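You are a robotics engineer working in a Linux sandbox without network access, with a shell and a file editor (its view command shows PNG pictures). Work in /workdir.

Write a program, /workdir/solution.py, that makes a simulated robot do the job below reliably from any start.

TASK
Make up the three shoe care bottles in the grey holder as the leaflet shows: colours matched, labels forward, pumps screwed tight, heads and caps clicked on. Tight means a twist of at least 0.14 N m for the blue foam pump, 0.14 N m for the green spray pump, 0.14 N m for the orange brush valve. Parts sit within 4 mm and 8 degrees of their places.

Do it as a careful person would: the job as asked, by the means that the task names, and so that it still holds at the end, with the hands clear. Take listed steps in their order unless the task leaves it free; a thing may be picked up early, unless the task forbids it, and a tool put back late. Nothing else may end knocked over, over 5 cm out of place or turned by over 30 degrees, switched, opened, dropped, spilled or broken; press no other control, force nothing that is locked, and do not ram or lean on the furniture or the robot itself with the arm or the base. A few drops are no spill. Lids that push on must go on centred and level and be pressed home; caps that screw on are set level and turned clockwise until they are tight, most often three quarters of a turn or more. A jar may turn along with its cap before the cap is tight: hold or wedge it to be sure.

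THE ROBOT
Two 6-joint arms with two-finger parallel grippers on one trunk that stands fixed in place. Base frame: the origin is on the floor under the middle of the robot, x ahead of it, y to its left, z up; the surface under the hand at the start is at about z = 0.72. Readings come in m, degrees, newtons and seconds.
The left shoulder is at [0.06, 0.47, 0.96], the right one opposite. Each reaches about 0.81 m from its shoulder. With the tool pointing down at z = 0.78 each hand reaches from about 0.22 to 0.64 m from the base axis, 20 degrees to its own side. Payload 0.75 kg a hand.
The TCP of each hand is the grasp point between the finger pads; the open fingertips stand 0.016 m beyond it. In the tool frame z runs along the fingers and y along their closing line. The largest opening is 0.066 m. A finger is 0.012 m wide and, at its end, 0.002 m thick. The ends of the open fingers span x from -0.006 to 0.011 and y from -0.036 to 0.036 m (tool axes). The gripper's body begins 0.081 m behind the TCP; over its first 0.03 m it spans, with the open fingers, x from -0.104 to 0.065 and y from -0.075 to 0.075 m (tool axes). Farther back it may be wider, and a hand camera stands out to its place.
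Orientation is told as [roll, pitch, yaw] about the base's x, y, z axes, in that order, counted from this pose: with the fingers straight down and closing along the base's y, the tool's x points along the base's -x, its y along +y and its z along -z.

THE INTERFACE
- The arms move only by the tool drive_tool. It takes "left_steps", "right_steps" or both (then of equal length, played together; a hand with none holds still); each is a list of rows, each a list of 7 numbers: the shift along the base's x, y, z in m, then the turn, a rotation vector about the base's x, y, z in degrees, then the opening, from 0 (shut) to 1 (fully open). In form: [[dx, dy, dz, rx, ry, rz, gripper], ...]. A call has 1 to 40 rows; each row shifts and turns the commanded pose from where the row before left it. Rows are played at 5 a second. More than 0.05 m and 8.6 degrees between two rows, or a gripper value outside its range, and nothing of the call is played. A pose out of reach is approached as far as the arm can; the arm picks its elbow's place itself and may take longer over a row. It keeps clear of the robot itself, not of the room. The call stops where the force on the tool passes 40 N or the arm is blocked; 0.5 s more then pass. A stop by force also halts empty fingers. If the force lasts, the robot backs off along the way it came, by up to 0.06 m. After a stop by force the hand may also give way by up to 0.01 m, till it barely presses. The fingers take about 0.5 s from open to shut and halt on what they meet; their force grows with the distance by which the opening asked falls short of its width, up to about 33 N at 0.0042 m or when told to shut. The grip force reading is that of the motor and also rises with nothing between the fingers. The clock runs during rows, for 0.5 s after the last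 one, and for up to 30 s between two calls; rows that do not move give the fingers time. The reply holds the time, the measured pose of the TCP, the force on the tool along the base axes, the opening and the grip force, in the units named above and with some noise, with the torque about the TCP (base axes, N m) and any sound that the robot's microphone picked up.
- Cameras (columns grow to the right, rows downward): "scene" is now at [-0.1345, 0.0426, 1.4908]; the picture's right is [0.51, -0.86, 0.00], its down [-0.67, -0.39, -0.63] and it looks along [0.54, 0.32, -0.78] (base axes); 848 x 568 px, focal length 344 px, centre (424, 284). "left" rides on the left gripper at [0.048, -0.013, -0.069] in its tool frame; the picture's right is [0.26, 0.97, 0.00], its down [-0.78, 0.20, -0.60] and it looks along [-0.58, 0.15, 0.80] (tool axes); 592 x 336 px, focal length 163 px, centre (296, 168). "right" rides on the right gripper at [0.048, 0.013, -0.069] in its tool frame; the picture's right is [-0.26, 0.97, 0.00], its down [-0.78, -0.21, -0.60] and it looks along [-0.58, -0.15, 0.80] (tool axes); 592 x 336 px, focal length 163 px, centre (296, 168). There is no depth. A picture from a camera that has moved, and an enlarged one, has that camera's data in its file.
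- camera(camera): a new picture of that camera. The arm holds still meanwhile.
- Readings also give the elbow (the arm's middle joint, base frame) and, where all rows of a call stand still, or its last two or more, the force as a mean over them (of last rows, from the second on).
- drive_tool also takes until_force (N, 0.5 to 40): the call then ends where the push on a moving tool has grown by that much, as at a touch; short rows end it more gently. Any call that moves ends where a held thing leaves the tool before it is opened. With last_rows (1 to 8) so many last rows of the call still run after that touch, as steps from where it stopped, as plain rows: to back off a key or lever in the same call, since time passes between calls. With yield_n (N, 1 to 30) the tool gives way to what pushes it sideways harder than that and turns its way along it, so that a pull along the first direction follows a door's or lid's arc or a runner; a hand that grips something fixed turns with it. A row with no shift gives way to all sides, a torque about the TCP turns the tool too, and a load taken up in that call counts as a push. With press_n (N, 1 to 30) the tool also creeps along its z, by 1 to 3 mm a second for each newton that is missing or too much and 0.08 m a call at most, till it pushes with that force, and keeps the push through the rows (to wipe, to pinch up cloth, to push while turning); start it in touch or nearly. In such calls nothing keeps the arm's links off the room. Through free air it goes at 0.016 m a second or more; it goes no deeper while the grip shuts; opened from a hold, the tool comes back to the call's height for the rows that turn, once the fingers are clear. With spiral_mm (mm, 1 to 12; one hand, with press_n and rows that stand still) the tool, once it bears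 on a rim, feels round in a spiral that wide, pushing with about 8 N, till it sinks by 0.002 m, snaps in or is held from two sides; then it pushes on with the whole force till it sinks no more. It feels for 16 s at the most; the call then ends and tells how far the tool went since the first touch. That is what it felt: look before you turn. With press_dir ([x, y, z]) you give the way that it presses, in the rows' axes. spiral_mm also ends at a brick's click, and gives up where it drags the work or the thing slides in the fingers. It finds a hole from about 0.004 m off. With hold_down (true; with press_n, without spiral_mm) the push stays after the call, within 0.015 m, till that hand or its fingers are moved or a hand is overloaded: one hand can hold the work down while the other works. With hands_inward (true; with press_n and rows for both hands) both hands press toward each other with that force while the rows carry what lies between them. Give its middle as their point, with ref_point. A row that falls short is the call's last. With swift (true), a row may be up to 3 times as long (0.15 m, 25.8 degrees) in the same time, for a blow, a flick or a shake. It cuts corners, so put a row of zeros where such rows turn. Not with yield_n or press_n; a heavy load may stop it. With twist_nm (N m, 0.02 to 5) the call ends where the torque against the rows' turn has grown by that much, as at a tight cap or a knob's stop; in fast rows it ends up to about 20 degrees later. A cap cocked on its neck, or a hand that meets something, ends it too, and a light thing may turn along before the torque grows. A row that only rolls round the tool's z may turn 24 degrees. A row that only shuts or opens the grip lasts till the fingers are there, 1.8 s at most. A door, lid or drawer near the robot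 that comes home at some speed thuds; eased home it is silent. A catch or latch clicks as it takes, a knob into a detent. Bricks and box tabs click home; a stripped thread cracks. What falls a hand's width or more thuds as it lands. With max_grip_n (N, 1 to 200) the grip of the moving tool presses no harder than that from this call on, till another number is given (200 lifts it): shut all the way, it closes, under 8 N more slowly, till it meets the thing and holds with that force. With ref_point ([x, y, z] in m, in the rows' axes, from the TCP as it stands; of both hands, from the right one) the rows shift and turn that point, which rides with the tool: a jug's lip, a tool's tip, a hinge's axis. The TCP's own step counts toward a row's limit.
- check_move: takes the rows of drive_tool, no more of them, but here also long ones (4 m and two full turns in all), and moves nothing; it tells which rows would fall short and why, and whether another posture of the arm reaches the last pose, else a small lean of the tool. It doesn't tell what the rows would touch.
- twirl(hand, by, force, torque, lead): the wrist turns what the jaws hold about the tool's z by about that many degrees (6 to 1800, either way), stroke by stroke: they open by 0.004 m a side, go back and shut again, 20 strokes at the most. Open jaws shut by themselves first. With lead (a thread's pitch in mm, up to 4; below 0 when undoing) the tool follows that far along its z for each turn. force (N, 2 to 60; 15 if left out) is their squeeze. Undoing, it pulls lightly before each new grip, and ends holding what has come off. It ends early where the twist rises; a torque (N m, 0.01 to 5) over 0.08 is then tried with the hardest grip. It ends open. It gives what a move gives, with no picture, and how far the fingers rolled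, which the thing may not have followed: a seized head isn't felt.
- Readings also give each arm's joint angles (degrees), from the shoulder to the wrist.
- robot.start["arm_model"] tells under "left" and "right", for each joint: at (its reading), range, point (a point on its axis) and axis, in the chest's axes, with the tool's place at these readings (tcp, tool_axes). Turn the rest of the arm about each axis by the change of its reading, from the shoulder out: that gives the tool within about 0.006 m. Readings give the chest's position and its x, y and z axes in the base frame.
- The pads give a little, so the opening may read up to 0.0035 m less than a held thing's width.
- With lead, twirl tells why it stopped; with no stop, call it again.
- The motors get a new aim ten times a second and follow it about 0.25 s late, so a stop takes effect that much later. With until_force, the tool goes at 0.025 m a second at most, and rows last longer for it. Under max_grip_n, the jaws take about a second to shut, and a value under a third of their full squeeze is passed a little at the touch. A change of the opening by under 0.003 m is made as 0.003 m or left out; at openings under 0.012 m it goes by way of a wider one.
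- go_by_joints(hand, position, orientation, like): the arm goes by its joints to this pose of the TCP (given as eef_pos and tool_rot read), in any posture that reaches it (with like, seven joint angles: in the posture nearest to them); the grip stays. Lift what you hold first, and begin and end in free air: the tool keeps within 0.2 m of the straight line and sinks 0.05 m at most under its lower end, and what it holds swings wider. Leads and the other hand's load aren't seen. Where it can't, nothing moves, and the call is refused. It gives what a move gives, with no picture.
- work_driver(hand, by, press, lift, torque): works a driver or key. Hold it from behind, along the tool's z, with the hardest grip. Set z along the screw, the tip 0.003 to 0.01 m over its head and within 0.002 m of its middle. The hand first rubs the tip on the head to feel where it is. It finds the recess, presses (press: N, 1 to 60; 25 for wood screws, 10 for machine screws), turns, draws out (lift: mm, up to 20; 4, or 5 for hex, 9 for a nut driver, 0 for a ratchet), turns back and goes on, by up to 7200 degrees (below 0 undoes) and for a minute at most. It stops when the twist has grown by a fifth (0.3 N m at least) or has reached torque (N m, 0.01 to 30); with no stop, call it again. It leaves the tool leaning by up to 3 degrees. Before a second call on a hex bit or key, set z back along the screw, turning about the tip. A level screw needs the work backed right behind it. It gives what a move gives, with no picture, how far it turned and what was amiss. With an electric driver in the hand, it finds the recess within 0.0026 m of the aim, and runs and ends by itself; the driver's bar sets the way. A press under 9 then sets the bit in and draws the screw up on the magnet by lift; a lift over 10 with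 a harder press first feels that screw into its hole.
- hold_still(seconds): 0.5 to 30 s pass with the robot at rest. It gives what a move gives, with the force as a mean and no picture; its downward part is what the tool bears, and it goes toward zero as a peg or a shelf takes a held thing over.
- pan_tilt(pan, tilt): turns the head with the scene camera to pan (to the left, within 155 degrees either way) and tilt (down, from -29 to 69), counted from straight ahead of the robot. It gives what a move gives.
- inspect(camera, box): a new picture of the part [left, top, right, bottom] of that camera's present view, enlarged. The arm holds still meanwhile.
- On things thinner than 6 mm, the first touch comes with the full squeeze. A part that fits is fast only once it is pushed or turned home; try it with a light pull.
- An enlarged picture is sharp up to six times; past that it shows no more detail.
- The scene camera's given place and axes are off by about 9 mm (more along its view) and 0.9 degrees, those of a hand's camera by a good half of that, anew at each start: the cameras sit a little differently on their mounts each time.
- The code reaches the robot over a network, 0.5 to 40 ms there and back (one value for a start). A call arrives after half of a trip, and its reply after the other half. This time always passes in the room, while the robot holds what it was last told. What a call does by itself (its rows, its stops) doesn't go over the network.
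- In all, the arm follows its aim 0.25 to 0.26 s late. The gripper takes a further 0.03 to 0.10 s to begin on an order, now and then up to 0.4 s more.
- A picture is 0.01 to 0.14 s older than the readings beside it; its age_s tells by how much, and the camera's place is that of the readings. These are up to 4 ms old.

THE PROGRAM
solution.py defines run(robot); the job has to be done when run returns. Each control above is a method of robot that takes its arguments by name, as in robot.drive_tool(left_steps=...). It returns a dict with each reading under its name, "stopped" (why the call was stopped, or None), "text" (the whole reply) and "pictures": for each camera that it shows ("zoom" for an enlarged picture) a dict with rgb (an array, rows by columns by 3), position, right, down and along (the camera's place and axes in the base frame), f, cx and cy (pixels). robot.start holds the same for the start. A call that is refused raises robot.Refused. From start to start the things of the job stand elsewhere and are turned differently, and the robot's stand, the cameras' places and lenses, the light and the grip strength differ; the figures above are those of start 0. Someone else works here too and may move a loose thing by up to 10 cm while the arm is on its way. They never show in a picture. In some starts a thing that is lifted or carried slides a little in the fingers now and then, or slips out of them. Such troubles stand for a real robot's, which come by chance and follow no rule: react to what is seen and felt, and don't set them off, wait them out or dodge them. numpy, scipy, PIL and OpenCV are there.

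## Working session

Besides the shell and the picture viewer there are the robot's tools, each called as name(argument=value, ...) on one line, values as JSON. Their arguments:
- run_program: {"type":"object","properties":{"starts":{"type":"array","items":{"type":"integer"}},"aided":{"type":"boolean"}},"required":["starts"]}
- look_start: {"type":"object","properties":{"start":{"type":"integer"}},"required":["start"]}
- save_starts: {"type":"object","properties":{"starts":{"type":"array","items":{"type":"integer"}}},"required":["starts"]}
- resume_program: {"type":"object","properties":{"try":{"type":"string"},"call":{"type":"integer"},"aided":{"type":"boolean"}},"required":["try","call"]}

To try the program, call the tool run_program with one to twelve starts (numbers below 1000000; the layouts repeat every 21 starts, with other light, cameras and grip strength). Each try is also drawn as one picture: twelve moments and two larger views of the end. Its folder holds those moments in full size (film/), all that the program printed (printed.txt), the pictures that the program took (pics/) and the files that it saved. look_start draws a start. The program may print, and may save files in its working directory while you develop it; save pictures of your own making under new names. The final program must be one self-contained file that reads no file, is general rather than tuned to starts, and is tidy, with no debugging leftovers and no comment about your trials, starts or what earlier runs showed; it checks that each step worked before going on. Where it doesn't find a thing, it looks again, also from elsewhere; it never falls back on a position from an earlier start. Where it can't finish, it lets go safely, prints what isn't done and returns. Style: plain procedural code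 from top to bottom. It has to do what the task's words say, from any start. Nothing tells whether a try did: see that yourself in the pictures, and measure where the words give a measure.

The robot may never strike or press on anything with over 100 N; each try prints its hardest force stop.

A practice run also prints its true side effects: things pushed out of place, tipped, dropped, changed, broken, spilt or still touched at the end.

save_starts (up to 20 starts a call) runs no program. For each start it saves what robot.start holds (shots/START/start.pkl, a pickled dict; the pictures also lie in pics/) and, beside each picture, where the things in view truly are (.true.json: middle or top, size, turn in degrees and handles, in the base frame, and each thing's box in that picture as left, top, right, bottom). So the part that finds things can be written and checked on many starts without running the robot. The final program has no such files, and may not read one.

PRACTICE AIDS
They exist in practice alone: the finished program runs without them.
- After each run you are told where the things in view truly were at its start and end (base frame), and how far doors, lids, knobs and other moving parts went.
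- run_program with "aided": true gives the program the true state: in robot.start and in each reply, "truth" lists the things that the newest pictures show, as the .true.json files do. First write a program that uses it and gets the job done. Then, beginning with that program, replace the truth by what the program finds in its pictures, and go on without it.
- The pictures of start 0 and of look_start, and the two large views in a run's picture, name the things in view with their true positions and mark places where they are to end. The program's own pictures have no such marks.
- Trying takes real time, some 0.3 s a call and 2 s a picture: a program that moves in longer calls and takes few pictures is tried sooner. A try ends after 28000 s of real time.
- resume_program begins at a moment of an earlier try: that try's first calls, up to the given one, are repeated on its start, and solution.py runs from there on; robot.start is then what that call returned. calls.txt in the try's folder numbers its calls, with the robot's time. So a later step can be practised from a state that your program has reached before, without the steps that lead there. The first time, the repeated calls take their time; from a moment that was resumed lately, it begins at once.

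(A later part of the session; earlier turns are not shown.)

run_program(starts=[0,1,2,3,4,5,6,7,8,9], aided=true)

```text
start 0: the program ran to its end; ended at 1142 s after 686 calls; force stops 0; side effects: none; picture: runs/025_start0/film.png
truly, at the start (base frame, m): blue bottle middle [0.395, 0.286, 0.771], turned -48.0 degrees; green bottle middle [0.41, 0.47, 0.771], turned 89.0 degrees; orange bottle middle [0.316, 0.395, 0.771], turned 174.0 degrees; blue foam pump middle [0.45, 0.334, 0.776], turned 164.0 degrees; blue foam head middle [0.511, 0.002, 0.729], turned 158.0 degrees; pale blue cap middle [0.412, -0.103, 0.74], turned -171.0 degrees; green spray pump middle [0.412, -0.007, 0.737], turned -43.0 degrees; green spray button middle [0.304, 0.278, 0.729], turned 141.0 degrees; pale green cap middle [0.338, 0.188, 0.74], turned 95.0 degrees; orange brush valve middle [0.398, 0.182, 0.737], turned 57.0 degrees; orange brush head middle [0.349, 0.102, 0.731], turned -7.0 degrees; pale orange cap middle [0.437, 0.123, 0.74], turned -10.0 degrees; neutral polish lid middle [0.57, 0.1, 0.74], turned -80.0 degrees; neutral polish tin middle [0.57, 0.1, 0.731], turned -80.0 degrees; dryer door middle [0.53, -0.217, 0.844], turned to 0.0 degrees (shut 0.0, open 110.0); yellow tray middle [0.405, 0.655, 0.731], turned -90.0 degrees
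truly, at the end (base frame, m): blue bottle middle [0.468, 0.355, 0.777], turned -92.0 degrees; green bottle middle [0.469, 0.28, 0.777], turned -90.0 degrees; orange bottle middle [0.468, 0.205, 0.777], turned -92.0 degrees; blue foam pump middle [0.468, 0.355, 0.803], turned -108.0 degrees; blue foam head middle [0.511, 0.002, 0.729], turned 158.0 degrees; pale blue cap middle [0.412, -0.103, 0.74], turned -171.0 degrees; green spray pump middle [0.311, -0.069, 0.736], turned 48.0 degrees; green spray button middle [0.304, 0.278, 0.729], turned 141.0 degrees; pale green cap middle [0.338, 0.188, 0.74], turned 95.0 degrees; orange brush valve middle [0.468, 0.205, 0.803], turned -151.0 degrees; orange brush head middle [0.349, 0.102, 0.731], turned -7.0 degrees; pale orange cap middle [0.437, 0.123, 0.74], turned -10.0 degrees; dryer start key middle [0.532, -0.388, 0.996], slid to -0.0 (shut 0.0, open 0.004); dryer dial middle [0.526, -0.3, 0.988], turned to 0.0 degrees (shut 0.0, open 180.0); yellow tray middle [0.405, 0.655, 0.731], turned -90.0 degrees; dryer door middle [0.53, -0.217, 0.844], turned to 0.0 degrees (shut 0.0, open 110.0)
truly, parts that move: dryer door turns from 0 (shut) to 110 (open) degrees: 0 at the start, 0 to 0 on the way, 0 at the end; dryer start key slides from 0 (shut) to 4 (open) mm: -0 at the start, -0 to -0 on the way, -0 at the end; dryer dial turns from 0 (shut) to 180 (open) degrees: 0 at the start, 0 to 0 on the way, 0 at the end; top drawer slides from 0 (shut) to 575 (open) mm: 0 at the start, 0 to 0 on the way, 0 at the end
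Looking for the blue pump again.
Setback: the fingers met something at the green pump.
Setback: the arm fell short.
Setback: the arm fell short.
Setback: the arm fell short.
Setback: the arm fell short.
Setback: the arm fell short.
Setback: the arm fell short.
Setback: the arm fell short.
Setback: the arm fell short.
Not done: green pump, blue head, green head, orange head, blue cap, green cap, orange cap.

start 1: the program ran to its end; ended at 182 s after 73 calls; force stops 0; side effects: none; picture: runs/025_start1/film.png
truly, at the start (base frame, m): blue bottle middle [0.312, -0.006, 0.771], turned 137.0 degrees; green bottle middle [0.328, 0.149, 0.771], turned 166.0 degrees; orange bottle middle [0.421, 0.154, 0.771], turned 18.0 degrees; blue foam pump middle [0.343, -0.189, 0.737], turned 162.0 degrees; blue foam head middle [0.393, -0.103, 0.729], turned 95.0 degrees; pale blue cap middle [0.315, -0.11, 0.74], turned -72.0 degrees; green spray pump middle [0.526, 0.023, 0.737], turned 167.0 degrees; green spray button middle [0.387, -0.047, 0.729], turned 37.0 degrees; pale green cap middle [0.444, -0.17, 0.74], turned 66.0 degrees; orange brush valve middle [0.558, -0.06, 0.74], turned -24.0 degrees; orange brush head middle [0.447, -0.329, 0.731], turned -60.0 degrees; pale orange cap middle [0.319, -0.369, 0.74], turned 140.0 degrees; neutral polish lid middle [0.57, -0.2, 0.74], turned -80.0 degrees; neutral polish tin middle [0.57, -0.2, 0.731], turned -80.0 degrees; yellow tray middle [0.405, 0.355, 0.731], turned -90.0 degrees; dryer door middle [0.53, -0.517, 0.844], turned to 0.0 degrees (shut 0.0, open 110.0)
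truly, at the end (base frame, m): blue bottle middle [0.312, -0.006, 0.771], turned 137.0 degrees; green bottle middle [0.328, 0.149, 0.771], turned 166.0 degrees; orange bottle middle [0.421, 0.154, 0.771], turned 18.0 degrees; blue foam pump middle [0.343, -0.189, 0.737], turned 162.0 degrees; blue foam head middle [0.393, -0.103, 0.729], turned 95.0 degrees; pale blue cap middle [0.315, -0.11, 0.74], turned -72.0 degrees; green spray pump middle [0.079, 0.448, 0.736], turned 156.0 degrees; green spray button middle [0.387, -0.047, 0.729], turned 37.0 degrees; pale green cap middle [0.444, -0.17, 0.74], turned 66.0 degrees; orange brush valve middle [0.558, -0.06, 0.74], turned -24.0 degrees; orange brush head middle [0.447, -0.329, 0.731], turned -60.0 degrees; pale orange cap middle [0.319, -0.369, 0.74], turned 140.0 degrees; dryer dial middle [0.526, -0.6, 0.988], turned to 0.0 degrees (shut 0.0, open 180.0); dryer door middle [0.53, -0.517, 0.844], turned to 0.0 degrees (shut 0.0, open 110.0); dryer start key middle [0.532, -0.688, 0.996], slid to -0.0 (shut 0.0, open 0.004); yellow tray middle [0.405, 0.355, 0.731], turned -90.0 degrees
truly, parts that move: dryer door turns from 0 (shut) to 110 (open) degrees: 0 at the start, 0 to 0 on the way, 0 at the end; dryer dial turns from 0 (shut) to 180 (open) degrees: 0 at the start, 0 to 0 on the way, 0 at the end; dryer start key slides from 0 (shut) to 4 (open) mm: -0 at the start, -0 to -0 on the way, -0 at the end
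Setback: the arm fell short.
Setback: the arm fell short.
Setback: the arm fell short.
Setback: the arm fell short.
Setback: the arm fell short.
Setback: the arm fell short.
Setback: the arm fell short.
Setback: the arm fell short.
Not done: blue bottle, green bottle, orange bottle, blue pump, green pump, orange pump, blue head, green head, orange head, blue cap, green cap, orange cap.

start 2: the program ran to its end; ended at 176 s after 62 calls; force stops 0; side effects: cs foam pump on the floor; picture: runs/025_start2/film.png
truly, at the start (base frame, m): blue bottle middle [0.371, 0.339, 0.771], turned 120.0 degrees; green bottle middle [0.356, 0.223, 0.771], turned 26.0 degrees; orange bottle middle [0.387, 0.117, 0.771], turned -85.0 degrees; blue foam pump middle [0.483, 0.145, 0.757], turned 145.0 degrees; blue foam head middle [0.348, 0.04, 0.729], turned -60.0 degrees; pale blue cap middle [0.302, -0.196, 0.74], turned 20.0 degrees; green spray pump middle [0.412, -0.157, 0.737], turned -45.0 degrees; green spray button middle [0.494, -0.175, 0.729], turned -126.0 degrees; pale green cap middle [0.279, 0.233, 0.74], turned -115.0 degrees; orange brush valve middle [0.411, 0.224, 0.736], turned -25.0 degrees; orange brush head middle [0.297, 0.03, 0.731], turned -147.0 degrees; pale orange cap middle [0.325, 0.092, 0.74], turned -12.0 degrees; neutral polish lid middle [0.57, -0.05, 0.74], turned -80.0 degrees; neutral polish tin middle [0.57, -0.05, 0.731], turned -80.0 degrees; yellow tray middle [0.405, 0.505, 0.731], turned -90.0 degrees; black polish lid middle [0.66, -0.08, 0.74], turned -110.0 degrees
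truly, at the end (base frame, m): blue bottle middle [0.371, 0.339, 0.771], turned 120.0 degrees; green bottle middle [0.356, 0.223, 0.771], turned 26.0 degrees; orange bottle middle [0.387, 0.117, 0.771], turned -85.0 degrees; blue foam pump middle [0.208, 0.207, 0.016], turned 32.0 degrees; blue foam head middle [0.348, 0.04, 0.729], turned -60.0 degrees; pale blue cap middle [0.302, -0.196, 0.74], turned 20.0 degrees; green spray pump middle [0.412, -0.157, 0.737], turned -45.0 degrees; green spray button middle [0.494, -0.175, 0.729], turned -126.0 degrees; pale green cap middle [0.279, 0.233, 0.74], turned -115.0 degrees; orange brush valve middle [0.411, 0.224, 0.736], turned -25.0 degrees; orange brush head middle [0.297, 0.03, 0.731], turned -147.0 degrees; pale orange cap middle [0.325, 0.092, 0.74], turned -12.0 degrees; dryer dial middle [0.526, -0.45, 0.988], turned to 0.0 degrees (shut 0.0, open 180.0); dryer start key middle [0.532, -0.538, 0.996], slid to -0.0 (shut 0.0, open 0.004); yellow tray middle [0.405, 0.505, 0.731], turned -90.0 degrees; dryer door middle [0.53, -0.367, 0.844], turned to 0.0 degrees (shut 0.0, open 110.0)
truly, parts that move: dryer start key slides from 0 (shut) to 4 (open) mm: -0 at the start, -0 to -0 on the way, -0 at the end; dryer dial turns from 0 (shut) to 180 (open) degrees: 0 at the start, 0 to 0 on the way, 0 at the end; dryer door turns from 0 (shut) to 110 (open) degrees: 0 at the start, 0 to 0 on the way, 0 at the end
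Setback: the arm fell short.
Setback: there is no place for the blue pump.
Setback: there is no place for the blue pump.
Setback: there is no place for the blue pump.
Setback: there is no place for the blue pump.
Setback: there is no place for the blue pump.
Setback: there is no place for the blue pump.
Setback: there is no place for the blue pump.
Not done: blue bottle, green bottle, orange bottle, blue pump, green pump, orange pump, blue head, green head, orange head, blue cap, green cap, orange cap.

start 3: the program ran to its end; ended at 3200 s after 1606 calls; force stops 0; side effects: none; picture: runs/025_start3/film.png
truly, at the start (base frame, m): blue bottle middle [0.329, 0.093, 0.771], turned -70.0 degrees; green bottle middle [0.489, 0.201, 0.771], turned -158.0 degrees; orange bottle middle [0.392, 0.176, 0.771], turned -50.0 degrees; blue foam pump middle [0.371, -0.154, 0.737], turned 84.0 degrees; blue foam head middle [0.338, -0.049, 0.729], turned 111.0 degrees; pale blue cap middle [0.459, 0.084, 0.74], turned 28.0 degrees; green spray pump middle [0.431, -0.09, 0.737], turned -30.0 degrees; green spray button middle [0.329, -0.313, 0.729], turned -88.0 degrees; pale green cap middle [0.442, -0.153, 0.74], turned -62.0 degrees; orange brush valve middle [0.535, -0.162, 0.737], turned 161.0 degrees; orange brush head middle [0.39, 0.07, 0.731], turned 157.0 degrees; pale orange cap middle [0.392, -0.009, 0.74], turned 8.0 degrees; neutral polish lid middle [0.62, -0.2, 0.74], turned -80.0 degrees; yellow tray middle [0.455, 0.355, 0.731], turned -90.0 degrees; neutral polish tin middle [0.62, -0.2, 0.731], turned -80.0 degrees; dryer door middle [0.58, -0.517, 0.844], turned to 0.0 degrees (shut 0.0, open 110.0)
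truly, at the end (base frame, m): blue bottle middle [0.518, 0.055, 0.777], turned -90.0 degrees; green bottle middle [0.518, -0.02, 0.777], turned -91.0 degrees; orange bottle middle [0.519, -0.095, 0.777], turned -90.0 degrees; blue foam pump middle [0.518, 0.055, 0.803], turned 74.0 degrees; blue foam head middle [0.518, 0.055, 0.854], turned 125.0 degrees; pale blue cap middle [0.459, 0.084, 0.74], turned 28.0 degrees; green spray pump middle [0.518, -0.02, 0.803], turned -166.0 degrees; green spray button middle [0.518, -0.02, 0.852], turned -148.0 degrees; pale green cap middle [0.443, -0.172, 0.74], turned -71.0 degrees; orange brush valve middle [0.519, -0.095, 0.803], turned -128.0 degrees; orange brush head middle [0.419, -0.354, 0.731], turned -174.0 degrees; pale orange cap middle [0.392, -0.009, 0.74], turned 8.0 degrees; dryer dial middle [0.576, -0.6, 0.988], turned to 0.0 degrees (shut 0.0, open 180.0); dryer door middle [0.58, -0.517, 0.844], turned to 0.0 degrees (shut 0.0, open 110.0); dryer start key middle [0.582, -0.688, 0.996], slid to -0.0 (shut 0.0, open 0.004); yellow tray middle [0.455, 0.355, 0.731], turned -90.0 degrees
truly, parts that move: dryer door turns from 0 (shut) to 110 (open) degrees: 0 at the start, 0 to 0 on the way, 0 at the end; dryer dial turns from 0 (shut) to 180 (open) degrees: 0 at the start, 0 to 0 on the way, 0 at the end; dryer start key slides from 0 (shut) to 4 (open) mm: -0 at the start, -0 to -0 on the way, -0 at the end; dial turns from 0 (shut) to 355 (open) degrees: 0 at the start, 0 to 0 on the way, 0 at the end; top drawer slides from 0 (shut) to 575 (open) mm: 0 at the start, 0 to 0 on the way, 0 at the end
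Setback: the blue pump is not where it was.
Looking for the blue pump again.
Setback: the green pump did not screw down tight.
Setback: the orange head would not go home.
Looking for the orange bottle again.
Looking for the orange pump again.
Setback: the orange bottle is not where it was.
Looking for the orange bottle again.
Looking for the orange bottle again.
Looking for the orange pump again.
Setback: the orange pump is not where it was.
Looking for the orange bottle again.
Looking for the orange pump again.
Setback: not found: orange pump.
Looking for the orange pump again.
Setback: not found: orange pump.
Looking for the orange pump again.
Setback: the orange bottle is not where it was.
Looking for the orange bottle again.
Looking for the orange pump again.
Setback: the labels could not be made out.
Looking for the orange bottle again.
Looking for the orange pump again.
Setback: not found: orange pump.
Looking for the orange pump again.
Setback: not found: orange pump.
Looking for the orange pump again.
Setback: the orange bottle would not go home.
Not done: orange bottle, orange pump, orange head, blue cap, green cap, orange cap.

start 4: the program ran to its end; ended at 2744 s after 1731 calls; force stops 0; side effects: none; picture: runs/025_start4/film.png
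truly, at the start (base frame, m): blue bottle middle [0.448, 0.22, 0.771], turned 143.0 degrees; green bottle middle [0.555, 0.22, 0.771], turned -1.0 degrees; orange bottle middle [0.361, 0.241, 0.771], turned 84.0 degrees; blue foam pump middle [0.585, -0.237, 0.737], turned 176.0 degrees; blue foam head middle [0.38, -0.276, 0.729], turned -176.0 degrees; pale blue cap middle [0.358, 0.078, 0.74], turned -42.0 degrees; green spray pump middle [0.343, -0.111, 0.736], turned 107.0 degrees; green spray button middle [0.411, -0.014, 0.729], turned -59.0 degrees; pale green cap middle [0.406, -0.323, 0.74], turned 82.0 degrees; orange brush valve middle [0.521, -0.131, 0.737], turned 27.0 degrees; orange brush head middle [0.409, 0.149, 0.731], turned -69.0 degrees; pale orange cap middle [0.338, 0.005, 0.74], turned -131.0 degrees; dryer door middle [0.58, -0.467, 0.844], turned to 0.0 degrees (shut 0.0, open 110.0); neutral polish lid middle [0.62, -0.15, 0.74], turned -80.0 degrees; dryer dial middle [0.576, -0.55, 0.988], turned to 0.0 degrees (shut 0.0, open 180.0); neutral polish tin middle [0.62, -0.15, 0.731], turned -80.0 degrees
truly, at the end (base frame, m): blue bottle middle [0.518, 0.105, 0.777], turned -90.0 degrees; green bottle middle [0.518, 0.03, 0.777], turned -90.0 degrees; orange bottle middle [0.518, -0.045, 0.777], turned -90.0 degrees; blue foam pump middle [0.518, 0.105, 0.803], turned -163.0 degrees; blue foam head middle [0.518, 0.105, 0.852], turned 46.0 degrees; pale blue cap middle [0.358, 0.078, 0.74], turned -42.0 degrees; green spray pump middle [0.518, 0.03, 0.803], turned 106.0 degrees; green spray button middle [0.518, 0.03, 0.852], turned -44.0 degrees; pale green cap middle [0.468, -0.427, 0.74], turned -55.0 degrees; orange brush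 valve middle [0.518, -0.045, 0.803], turned -121.0 degrees; orange brush head middle [0.518, -0.045, 0.86], turned -8.0 degrees; pale orange cap middle [0.338, 0.005, 0.74], turned -131.0 degrees; dryer dial middle [0.576, -0.55, 0.988], turned to 0.0 degrees (shut 0.0, open 180.0); dryer start key middle [0.582, -0.638, 0.996], slid to -0.0 (shut 0.0, open 0.004); dryer door middle [0.58, -0.467, 0.844], turned to 0.0 degrees (shut 0.0, open 110.0); yellow tray middle [0.455, 0.405, 0.731], turned -90.0 degrees
truly, parts that move: dryer door turns from 0 (shut) to 110 (open) degrees: 0 at the start, 0 to 0 on the way, 0 at the end; dryer dial turns from 0 (shut) to 180 (open) degrees: 0 at the start, 0 to 0 on the way, 0 at the end; dryer start key slides from 0 (shut) to 4 (open) mm: -0 at the start, -0 to -0 on the way, -0 at the end; top drawer slides from 0 (shut) to 575 (open) mm: 0 at the start, 0 to 0 on the way, 0 at the end; dial turns from 0 (shut) to 355 (open) degrees: 0 at the start, 0 to 0 on the way, 0 at the end; second drawer slides from 0 (shut) to 575 (open) mm: 0 at the start, 0 to 0 on the way, 0 at the end
Setback: the fingers missed the blue pump.
Setback: the arm fell short.
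Setback: there is no way to take the blue pump.
Setback: there is no way to take the blue pump.
Setback: there is no way to take the blue pump.
Setback: there is no way to take the blue pump.
Setback: the orange head is not where it was.
Looking for the orange head again.
Setback: the orange head would not go home.
Setback: the orange head would not go home.
Setback: the orange head would not go home.
Setback: the orange head would not go home.
Setback: the orange head would not go home.
Setback: the orange head would not go home.
Setback: the orange head would not go home.
Not done: orange head, blue cap, green cap, orange cap.

start 5: the program ran to its end; ended at 1253 s after 719 calls; force stops 0; side effects: none; picture: runs/025_start5/film.png
truly, at the start (base frame, m): blue bottle middle [0.519, 0.31, 0.771], turned 132.0 degrees; green bottle middle [0.406, 0.243, 0.771], turned -1.0 degrees; orange bottle middle [0.391, 0.123, 0.771], turned 131.0 degrees; blue foam pump middle [0.616, 0.084, 0.741], turned 64.0 degrees; blue foam head middle [0.321, 0.115, 0.729], turned 162.0 degrees; pale blue cap middle [0.324, 0.261, 0.74], turned -85.0 degrees; green spray pump middle [0.355, 0.006, 0.737], turned -115.0 degrees; green spray button middle [0.427, 0.021, 0.729], turned -84.0 degrees; pale green cap middle [0.35, -0.08, 0.74], turned 58.0 degrees; orange brush valve middle [0.359, -0.104, 0.736], turned 93.0 degrees; orange brush head middle [0.516, 0.244, 0.731], turned 124.0 degrees; pale orange cap middle [0.532, -0.088, 0.74], turned 168.0 degrees; yellow tray middle [0.455, 0.455, 0.731], turned -90.0 degrees; neutral polish lid middle [0.62, -0.1, 0.74], turned -80.0 degrees; spare plastic tub middle [0.71, 0.34, 0.751], turned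 -87.0 degrees; sponge middle [0.63, 0.52, 0.736]
truly, at the end (base frame, m): blue bottle middle [0.518, 0.155, 0.777], turned -90.0 degrees; green bottle middle [0.518, 0.08, 0.777], turned -92.0 degrees; orange bottle middle [0.518, 0.005, 0.777], turned -92.0 degrees; blue foam pump middle [0.367, 0.194, 0.737], turned -90.0 degrees; blue foam head middle [0.321, 0.115, 0.729], turned 162.0 degrees; pale blue cap middle [0.376, 0.289, 0.74], turned -84.0 degrees; green spray pump middle [0.518, 0.08, 0.803], turned 177.0 degrees; green spray button middle [0.427, 0.021, 0.729], turned -84.0 degrees; pale green cap middle [0.421, 0.269, 0.74], turned 177.0 degrees; orange brush valve middle [0.518, 0.005, 0.803], turned 152.0 degrees; orange brush head middle [0.516, 0.244, 0.731], turned 124.0 degrees; pale orange cap middle [0.418, -0.252, 0.74], turned 33.0 degrees; dryer dial middle [0.576, -0.5, 0.988], turned to 0.0 degrees (shut 0.0, open 180.0); dryer start key middle [0.582, -0.588, 0.996], slid to -0.0 (shut 0.0, open 0.004); yellow tray middle [0.455, 0.455, 0.731], turned -90.0 degrees; dryer door middle [0.58, -0.417, 0.844], turned to 0.0 degrees (shut 0.0, open 110.0)
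truly, parts that move: dryer dial turns from 0 (shut) to 180 (open) degrees: 0 at the start, 0 to 0 on the way, 0 at the end; dryer start key slides from 0 (shut) to 4 (open) mm: -0 at the start, -0 to -0 on the way, -0 at the end; dryer door turns from 0 (shut) to 110 (open) degrees: 0 at the start, 0 to 0 on the way, 0 at the end; top drawer slides from 0 (shut) to 575 (open) mm: 0 at the start, 0 to 0 on the way, 0 at the end; dial turns from 0 (shut) to 355 (open) degrees: 0 at the start, 0 to 0 on the way, 0 at the end
Setback: the arm fell short.
Setback: the arm fell short.
Setback: the arm fell short.
Looking for the blue cap again.
Setback: the arm fell short.
Setback: the arm fell short.
Setback: the arm fell short.
Setback: the arm fell short.
Setback: the arm fell short.
Setback: the arm fell short.
Not done: blue pump, blue head, green head, orange head, blue cap, green cap, orange cap.

start 6: the program ran to its end; ended at 2113 s after 1380 calls; force stops 0; side effects: none; picture: runs/025_start6/film.png
truly, at the start (base frame, m): blue bottle middle [0.524, 0.24, 0.771], turned 107.0 degrees; green bottle middle [0.411, 0.032, 0.771], turned 135.0 degrees; orange bottle middle [0.415, 0.186, 0.771], turned -112.0 degrees; blue foam pump middle [0.415, -0.151, 0.737], turned -18.0 degrees; blue foam head middle [0.572, -0.256, 0.729], turned 30.0 degrees; pale blue cap middle [0.426, -0.044, 0.74], turned 28.0 degrees; green spray pump middle [0.573, -0.06, 0.737], turned -176.0 degrees; green spray button middle [0.51, -0.129, 0.729], turned -82.0 degrees; pale green cap middle [0.509, -0.273, 0.74], turned 48.0 degrees; orange brush valve middle [0.602, 0.068, 0.74], turned -6.0 degrees; orange brush head middle [0.449, -0.296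, 0.731], turned 139.0 degrees; pale orange cap middle [0.357, -0.04, 0.74], turned -96.0 degrees; yellow tray middle [0.455, 0.405, 0.731], turned -90.0 degrees; neutral polish lid middle [0.62, -0.15, 0.74], turned -80.0 degrees; neutral polish tin middle [0.62, -0.15, 0.731], turned -80.0 degrees; spare plastic tub middle [0.71, 0.29, 0.751], turned -87.0 degrees
truly, at the end (base frame, m): blue bottle middle [0.518, 0.105, 0.777], turned -89.0 degrees; green bottle middle [0.518, 0.03, 0.777], turned -90.0 degrees; orange bottle middle [0.518, -0.046, 0.777], turned -90.0 degrees; blue foam pump middle [0.518, 0.105, 0.803], turned -133.0 degrees; pale blue cap middle [0.518, 0.105, 0.853], turned 62.0 degrees; green spray pump middle [0.518, 0.03, 0.803], turned -124.0 degrees; pale green cap middle [0.518, 0.03, 0.853], turned 77.0 degrees; orange brush valve middle [0.518, -0.046, 0.803], turned -141.0 degrees; orange brush head middle [0.518, -0.046, 0.854], turned 95.0 degrees; pale orange cap middle [0.518, -0.046, 0.853], turned -156.0 degrees; dryer dial middle [0.576, -0.55, 0.988], turned to 0.0 degrees (shut 0.0, open 180.0); dryer start key middle [0.582, -0.638, 0.996], slid to -0.0 (shut 0.0, open 0.004); dryer door middle [0.58, -0.467, 0.844], turned to 0.0 degrees (shut 0.0, open 110.0); yellow tray middle [0.455, 0.405, 0.731], turned -90.0 degrees
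truly, parts that move: dryer dial turns from 0 (shut) to 180 (open) degrees: 0 at the start, 0 to 0 on the way, 0 at the end; dryer start key slides from 0 (shut) to 4 (open) mm: -0 at the start, -0 to -0 on the way, -0 at the end; dryer door turns from 0 (shut) to 110 (open) degrees: 0 at the start, 0 to 0 on the way, 0 at the end; top drawer slides from 0 (shut) to 575 (open) mm: 0 at the start, 0 to 0 on the way, 0 at the end; second drawer slides from 0 (shut) to 575 (open) mm: 0 at the start, 0 to 0 on the way, 0 at the end; dial turns from 0 (shut) to 355 (open) degrees: 0 at the start, 0 to 0 on the way, 0 at the end
Setback: the fingers met something at the orange pump.
All three bottles are made up.

start 7: the program ran to its end; ended at 2449 s after 1224 calls; force stops 0; side effects: none; picture: runs/025_start7/film.png
truly, at the start (base frame, m): blue bottle middle [0.397, 0.179, 0.771], turned 150.0 degrees; green bottle middle [0.362, 0.311, 0.771], turned -89.0 degrees; orange bottle middle [0.326, 0.096, 0.771], turned -48.0 degrees; blue foam pump middle [0.52, 0.071, 0.737], turned 175.0 degrees; blue foam head middle [0.366, -0.084, 0.729], turned -126.0 degrees; pale blue cap middle [0.305, 0.196, 0.74], turned 51.0 degrees; green spray pump middle [0.33, -0.238, 0.737], turned 88.0 degrees; green spray button middle [0.276, -0.06, 0.729], turned -174.0 degrees; pale green cap middle [0.397, -0.239, 0.74], turned -20.0 degrees; orange brush valve middle [0.411, 0.098, 0.737], turned 7.0 degrees; orange brush head middle [0.518, -0.185, 0.731], turned -134.0 degrees; pale orange cap middle [0.353, -0.02, 0.74], turned 125.0 degrees; yellow tray middle [0.405, 0.455, 0.731], turned -90.0 degrees; spare plastic tub middle [0.66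, 0.34, 0.751], turned -87.0 degrees; neutral polish lid middle [0.57, -0.1, 0.74], turned -80.0 degrees; neutral polish tin middle [0.57, -0.1, 0.731], turned -80.0 degrees
truly, at the end (base frame, m): blue bottle middle [0.469, 0.155, 0.777], turned -90.0 degrees; green bottle middle [0.468, 0.08, 0.777], turned -92.0 degrees; orange bottle middle [0.468, 0.005, 0.777], turned -92.0 degrees; blue foam pump middle [0.469, 0.155, 0.803], turned 71.0 degrees; blue foam head middle [0.468, 0.154, 0.854], turned -142.0 degrees; pale blue cap middle [0.305, 0.196, 0.74], turned 51.0 degrees; green spray pump middle [0.468, 0.08, 0.803], turned -146.0 degrees; green spray button middle [0.276, -0.06, 0.729], turned -174.0 degrees; pale green cap middle [0.397, -0.239, 0.74], turned -20.0 degrees; orange brush valve middle [0.468, 0.005, 0.803], turned 103.0 degrees; orange brush head middle [0.518, -0.185, 0.731], turned -134.0 degrees; pale orange cap middle [0.353, -0.02, 0.74], turned 125.0 degrees; dryer dial middle [0.526, -0.5, 0.988], turned to 0.0 degrees (shut 0.0, open 180.0); dryer start key middle [0.532, -0.588, 0.996], slid to -0.0 (shut 0.0, open 0.004); dryer door middle [0.53, -0.417, 0.844], turned to 0.0 degrees (shut 0.0, open 110.0); yellow tray middle [0.405, 0.455, 0.731], turned -90.0 degrees
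truly, parts that move: dryer door turns from 0 (shut) to 110 (open) degrees: 0 at the start, 0 to 0 on the way, 0 at the end; dryer start key slides from 0 (shut) to 4 (open) mm: -0 at the start, -0 to -0 on the way, -0 at the end; dryer dial turns from 0 (shut) to 180 (open) degrees: 0 at the start, 0 to 0 on the way, 0 at the end; top drawer slides from 0 (shut) to 575 (open) mm: 0 at the start, 0 to 0 on the way, 0 at the end
Looking for the blue head again.
Setback: the blue head is not where it was.
Looking for the blue head again.
Setback: not found: blue head.
Looking for the blue head again.
Setback: not found: blue head.
Looking for the blue head again.
Setback: not found: blue head.
Looking for the blue pump again.
Looking for the blue head again.
Setback: not found: blue head.
Looking for the blue pump again.
Looking for the blue head again.
Setback: not found: blue head.
Looking for the blue pump again.
Looking for the blue head again.
Setback: not found: blue head.
Looking for the blue pump again.
Looking for the blue head again.
Setback: not found: blue head.
Not done: blue pump, blue head, green head, orange head, blue cap, green cap, orange cap.

start 8: the program ran to its end; ended at 1043 s after 603 calls; force stops 0; side effects: none; picture: runs/025_start8/film.png
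truly, at the start (base frame, m): blue bottle middle [0.346, 0.223, 0.771], turned 89.0 degrees; green bottle middle [0.373, 0.285, 0.771], turned 4.0 degrees; orange bottle middle [0.457, 0.357, 0.771], turned -32.0 degrees; blue foam pump middle [0.321, -0.014, 0.737], turned -175.0 degrees; blue foam head middle [0.345, 0.152, 0.729], turned -24.0 degrees; pale blue cap middle [0.355, 0.079, 0.74], turned -103.0 degrees; green spray pump middle [0.267, -0.092, 0.737], turned -94.0 degrees; green spray button middle [0.408, 0.215, 0.729], turned -118.0 degrees; pale green cap middle [0.396, -0.191, 0.74], turned -74.0 degrees; orange brush valve middle [0.519, 0.131, 0.737], turned 173.0 degrees; orange brush head middle [0.457, -0.161, 0.731], turned 138.0 degrees; pale orange cap middle [0.257, 0.058, 0.74], turned 153.0 degrees; neutral polish lid middle [0.57, -0.05, 0.74], turned -80.0 degrees; neutral polish tin middle [0.57, -0.05, 0.731], turned -80.0 degrees; dryer door middle [0.53, -0.367, 0.844], turned to 0.0 degrees (shut 0.0, open 110.0); yellow tray middle [0.405, 0.505, 0.731], turned -90.0 degrees
truly, at the end (base frame, m): blue bottle middle [0.468, 0.205, 0.777], turned -92.0 degrees; green bottle middle [0.468, 0.129, 0.777], turned -91.0 degrees; orange bottle middle [0.468, 0.055, 0.777], turned -92.0 degrees; blue foam pump middle [0.468, 0.205, 0.803], turned 88.0 degrees; blue foam head middle [0.345, 0.152, 0.729], turned -24.0 degrees; pale blue cap middle [0.355, 0.079, 0.74], turned -103.0 degrees; green spray pump middle [0.267, -0.092, 0.737], turned -94.0 degrees; green spray button middle [0.408, 0.215, 0.729], turned -118.0 degrees; pale green cap middle [0.396, -0.191, 0.74], turned -74.0 degrees; orange brush valve middle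 [0.468, 0.055, 0.803], turned 160.0 degrees; orange brush head middle [0.457, -0.161, 0.731], turned 138.0 degrees; pale orange cap middle [0.257, 0.058, 0.74], turned 153.0 degrees; dryer dial middle [0.526, -0.45, 0.988], turned to 0.0 degrees (shut 0.0, open 180.0); dryer start key middle [0.532, -0.538, 0.996], slid to -0.0 (shut 0.0, open 0.004); yellow tray middle [0.405, 0.505, 0.731], turned -90.0 degrees; dryer door middle [0.53, -0.367, 0.844], turned to 0.0 degrees (shut 0.0, open 110.0)
truly, parts that move: dryer door turns from 0 (shut) to 110 (open) degrees: 0 at the start, 0 to 0 on the way, 0 at the end; dryer dial turns from 0 (shut) to 180 (open) degrees: 0 at the start, 0 to 0 on the way, 0 at the end; dryer start key slides from 0 (shut) to 4 (open) mm: -0 at the start, -0 to -0 on the way, -0 at the end
Setback: the fingers met something at the orange pump.
Setback: the arm fell short.
Setback: the arm fell short.
Setback: the arm fell short.
Setback: the arm fell short.
Setback: the arm fell short.
Setback: the arm fell short.
Setback: the arm fell short.
Setback: the arm fell short.
Setback: the arm fell short.
Setback: the arm fell short.
Not done: green pump, blue head, green head, orange head, blue cap, green cap, orange cap.

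start 9: the program ran to its end; ended at 2143 s after 1224 calls; force stops 0; side effects: none; picture: runs/025_start9/film.png
truly, at the start (base frame, m): blue bottle middle [0.366, 0.198, 0.771], turned 150.0 degrees; green bottle middle [0.482, 0.202, 0.771], turned -14.0 degrees; orange bottle middle [0.295, 0.154, 0.771], turned 22.0 degrees; blue foam pump middle [0.325, -0.129, 0.736], turned 101.0 degrees; blue foam head middle [0.493, -0.191, 0.729], turned -123.0 degrees; pale blue cap middle [0.394, 0.11, 0.74], turned 44.0 degrees; green spray pump middle [0.395, -0.314, 0.737], turned -35.0 degrees; green spray button middle [0.414, -0.175, 0.729], turned -32.0 degrees; pale green cap middle [0.338, -0.335, 0.74], turned 18.0 degrees; orange brush valve middle [0.343, -0.197, 0.736], turned -56.0 degrees; orange brush head middle [0.425, 0.176, 0.731], turned -179.0 degrees; pale orange cap middle [0.337, -0.05, 0.74], turned -109.0 degrees; neutral polish lid middle [0.57, -0.2, 0.74], turned -80.0 degrees; dryer door middle [0.53, -0.517, 0.844], turned to 0.0 degrees (shut 0.0, open 110.0); neutral polish tin middle [0.57, -0.2, 0.731], turned -80.0 degrees; black polish lid middle [0.66, -0.23, 0.74], turned -110.0 degrees
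truly, at the end (base frame, m): blue bottle middle [0.468, 0.054, 0.777], turned -90.0 degrees; green bottle middle [0.468, -0.02, 0.777], turned -89.0 degrees; orange bottle middle [0.568, -0.082, 0.744], turned -50.0 degrees; blue foam pump middle [0.468, 0.054, 0.803], turned 178.0 degrees; blue foam head middle [0.468, 0.054, 0.852], turned -62.0 degrees; pale blue cap middle [0.432, 0.162, 0.74], turned 44.0 degrees; green spray pump middle [0.468, -0.02, 0.803], turned -118.0 degrees; green spray button middle [0.468, -0.02, 0.853], turned 31.0 degrees; pale green cap middle [0.338, -0.335, 0.74], turned 18.0 degrees; orange brush valve middle [0.588, -0.065, 0.744], turned -52.0 degrees; orange brush head middle [0.293, -0.13, 0.731], turned 111.0 degrees; pale orange cap middle [0.337, -0.05, 0.74], turned -109.0 degrees; dryer dial middle [0.526, -0.6, 0.988], turned to 0.0 degrees (shut 0.0, open 180.0); dryer door middle [0.53, -0.517, 0.844], turned to 0.0 degrees (shut 0.0, open 110.0); dryer start key middle [0.532, -0.688, 0.996], slid to -0.0 (shut 0.0, open 0.004); yellow tray middle [0.405, 0.355, 0.731], turned -90.0 degrees
truly, parts that move: dryer door turns from 0 (shut) to 110 (open) degrees: 0 at the start, 0 to 0 on the way, 0 at the end; dryer dial turns from 0 (shut) to 180 (open) degrees: 0 at the start, 0 to 0 on the way, 0 at the end; dryer start key slides from 0 (shut) to 4 (open) mm: -0 at the start, -0 to -0 on the way, -0 at the end; dial turns from 0 (shut) to 355 (open) degrees: 0 at the start, 0 to 0 on the way, 0 at the end; top drawer slides from 0 (shut) to 575 (open) mm: 0 at the start, 0 to 0 on the way, 0 at the end
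Setback: the orange head would not go home.
Looking for the blue cap again.
Setback: the orange head would not go home.
Looking for the orange bottle again.
Looking for the orange pump again.
Setback: not found: orange bottle.
Looking for the orange bottle again.
Looking for the orange pump again.
Setback: there is no way to take the orange bottle.
Setback: there is no way to take the orange bottle.
Setback: there is no way to take the orange bottle.
Setback: there is no way to take the orange bottle.
Setback: there is less room round the orange pump than it seemed.
Not done: orange bottle, orange pump, orange head, blue cap, green cap, orange cap.
```

```bash
cd /workdir
for s in 1 2; do echo == $s; grep -n -B12 -A3 -m1 "TROUBLE the arm fell" runs/025_start$s/log.txt | cut -c1-330; done
```

```text
== 1
71-  #40  106.9 l 11 [524.7 110.5 791.1] w2.9 g 33.0 F [-3.2 0.2 0.1] T [-0.03 -0.02 -0.07]  
72-      err [-0.03 -0.32 0.69 -0.03 -0.1 0.5] way [1 -1 1 1 1 1] [-2.1 0.6 -0.3] [0.91 1 0.89 1.06 0.95 0.84]
73-FIT 10 l[0.1 0.2 -0.3 0 -0.2 0.1] s[-0 -0.1 0 0 -0 0] Ho:371/409 bB:10/10 oB:153/154 gP:204/205 oP:157/158 gP[0.4 1.6 0.5 -3 0.7 0.9]
74-in hand [-2 -3.5 -1 1.5 -2.8 2] 0.9951219512195122 205.0
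75-TRUTH lifted gP[-1 0.2 0.5] true[59 95 59] yaw161.0 tilt87 mine tilt87.0
76-  #44  116.2 l 60 [212.4 194.4 939.6] w2.9 g 32.7 F [1 0.1 0.7] T [0.03 0.07 0.03]  
77-  #45  119.2 l 60 [216.9 166.3 821.2] w2.9 g 32.7 F [0.7 0.2 0.7] T [0.05 0.03 0.02]   left hand out of reach, approached as far as the arm can: row 12 (row 12: the arm would meet the robot's body; short by 0.004 m and 0.0 degrees)
78-      err [-0.08 -6.16 -0.05 -2.11 5.19 4.54] way [-1 1 1 1 -1 -1] [1.5 0.5 39.1] [0.91 1 0.89 1.06 0.95 0.84]
79-  #46  119.9 l  9 [216.8 166.3 820.2] w2.9 g 33.1 F [0.3 -0.6 -0.2] T [0.02 0.03 0]   left hand out of reach, approached as far as the arm can: row 1 (row 1: the arm would meet the robot's body; short by 0.006 m and 1.0 degrees)
80-      err [-0.12 -6.05 0.05 -1.95 4.96 4.46] way [1 1 1 1 -1 -1] [1.4 0.5 38.1] [0.91 1.2 0.9 1.17 0.98 0.99]
81-  #47  121.0 l  9 [217.4 167.6 818.8] w2.9 g 33.0 F [-0.6 0.8 0.5] T [0.01 -0.02 0.03]   left hand out of reach, approached as far as the arm can: row 3 (row 3: the arm would meet the robot's body; short by 0.011 m and 0.0 degrees)
82-      err [-0.08 -5.66 0 -1.8 5.23 4.55] way [1 1 -1 1 -1 -1] [2 1.9 36.7] [1.13 1.29 0.89 1.22 0.99 1.05]
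83:TROUBLE the arm fell short
84-  #48  124.8 l  9 [218 169.8 818.9] w2.9 g 32.2 F [-0.3 -0.2 -0.6] T [0 0.05 0.02]   left hand out of reach, approached as far as the arm can: row 3 (row 3: the arm would meet the robot's body; short by 0.009 m and 0.0 degrees)
85-      err [-0.07 -5.53 0.05 -1.71 5.76 4.5] way [1 1 -1 1 -1 -1] [2.5 4.1 36.8] [1.2 1.34 0.9 1.24 1 1.09]
86-  #49  126.0 l  9 [218 171 817.5] w2.9 g 33.0 F [-0.7 1.3 1.1] T [0.05 0.03 0.02]   left hand out of reach, approached as far as the arm can: row 3 (row 3: the arm would meet the robot's body; short by 0.007 m and 0.0 degrees)
== 2
93-      err [-0.2 -0.12 0.39 -0.01 -0.28 0.44] way [1 -1 1 1 1 -1] [-1.9 -0.9 -1] [1.06 0.89 0.69 1.31 1.07 0.92]
94-FIT 12 l[-0.6 0.5 -0.3 -0.2 -0 0.1] r[-0.3 -0.3 -0.3 0 -0.1 0] s[0.1 0 0 -0 0 -0] Ho:492/546 R:2/2 bB:22/22 gB:122/130 oB:104/104 bP:475/479 oP:259/285 bP[7.3 0.6 0.2 1.8 -9.6 9.7] oP[0 0.1 -0.8 0.5 -0.2 0.5]
95-in hand [-5 -0.9 -3.8 0.8 -13.5 -0.7] 0.9916492693110647 479.0
96-TRUTH lifted bP[-0 0.5 -0.8] true[9 54 82] yaw147.0 tilt124 mine tilt123.1
97-  #54  131.4 r 29 [277.8 -508.7 1033.5] w66.1 g 0.1 F [0 -0.3 0.9] T [-0.01 0.03 0.01]  
98-      err [0.06 -0.24 0.22 0 0.02 -0.24] way [-1 -1 1 -1 1 -1] [-1.2 0.4 -0.2] [0.93 0.68 0.8 1.05 1 0.96]
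99-  #55  139.2 l 57 [242 273.3 837.6] w0.3 g 30.3 F [0.4 -1.3 0.5] T [0.01 -0.02 0.06]   left hand out of reach, approached as far as the arm can: row 35 (row 35: the arm would meet the robot's body; short by 0.001 m and 3.0 degrees)
100-      err [15.81 -18.72 -10 -27.97 9.05 7.61] way [-1 1 1 1 -1 -1] [10.9 -4.1 81] [1.06 0.89 0.69 1.31 1.07 0.92]
101-  #56  140.0 l 16 [242 273.8 837.4] w0.3 g 29.8 F [0.8 -0.2 0.2] T [0.03 -0.02 0]   left hand out of reach, approached as far as the arm can: row 1 (row 1: the arm would meet the robot's body; short by 0.006 m and 2.0 degrees)
102-      err [15.85 -18.74 -9.91 -27.96 8.98 7.67] way [-1 1 1 1 -1 -1] [10.9 -3.6 80.8] [1.06 0.89 0.69 1.31 1.07 0.92]
103-  #57  140.8 l 16 [241.8 274 837.5] w0.3 g 30.4 F [0.4 -1.3 0.6] T [0.01 0 0.02]   left hand out of reach, approached as far as the arm can: row 1 (row 1: the arm would meet the robot's body; short by 0.006 m and 2.0 degrees)
104-      err [15.81 -18.72 -9.89 -27.94 9.06 7.62] way [-1 1 1 1 -1 -1] [10.7 -3.4 80.9] [1.06 0.89 0.69 1.31 1.07 0.92]
105:TROUBLE the arm fell short
106-TROUBLE there is no place for the blue pump
107-TROUBLE there is no place for the blue pump
108-TROUBLE there is no place for the blue pump
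```

```bash
cd /workdir && wc -l src/*.py && ls runs | tail -20
```

```text
   105 src/a_base.py
   109 src/b_shapes.py
   286 src/c_vision.py
   249 src/d_arms.py
   320 src/e_look.py
   507 src/f_plan.py
   166 src/g_move.py
   343 src/h_handle.py
   108 src/i_job.py
  2193 total
015_start9
016_start19
017_start19
018_start19
019_start19
020_start19
021_start19
022_start19
023_start19
024_start0
025_start0
025_start1
025_start2
025_start3
025_start4
025_start5
025_start6
025_start7
025_start8
025_start9
```

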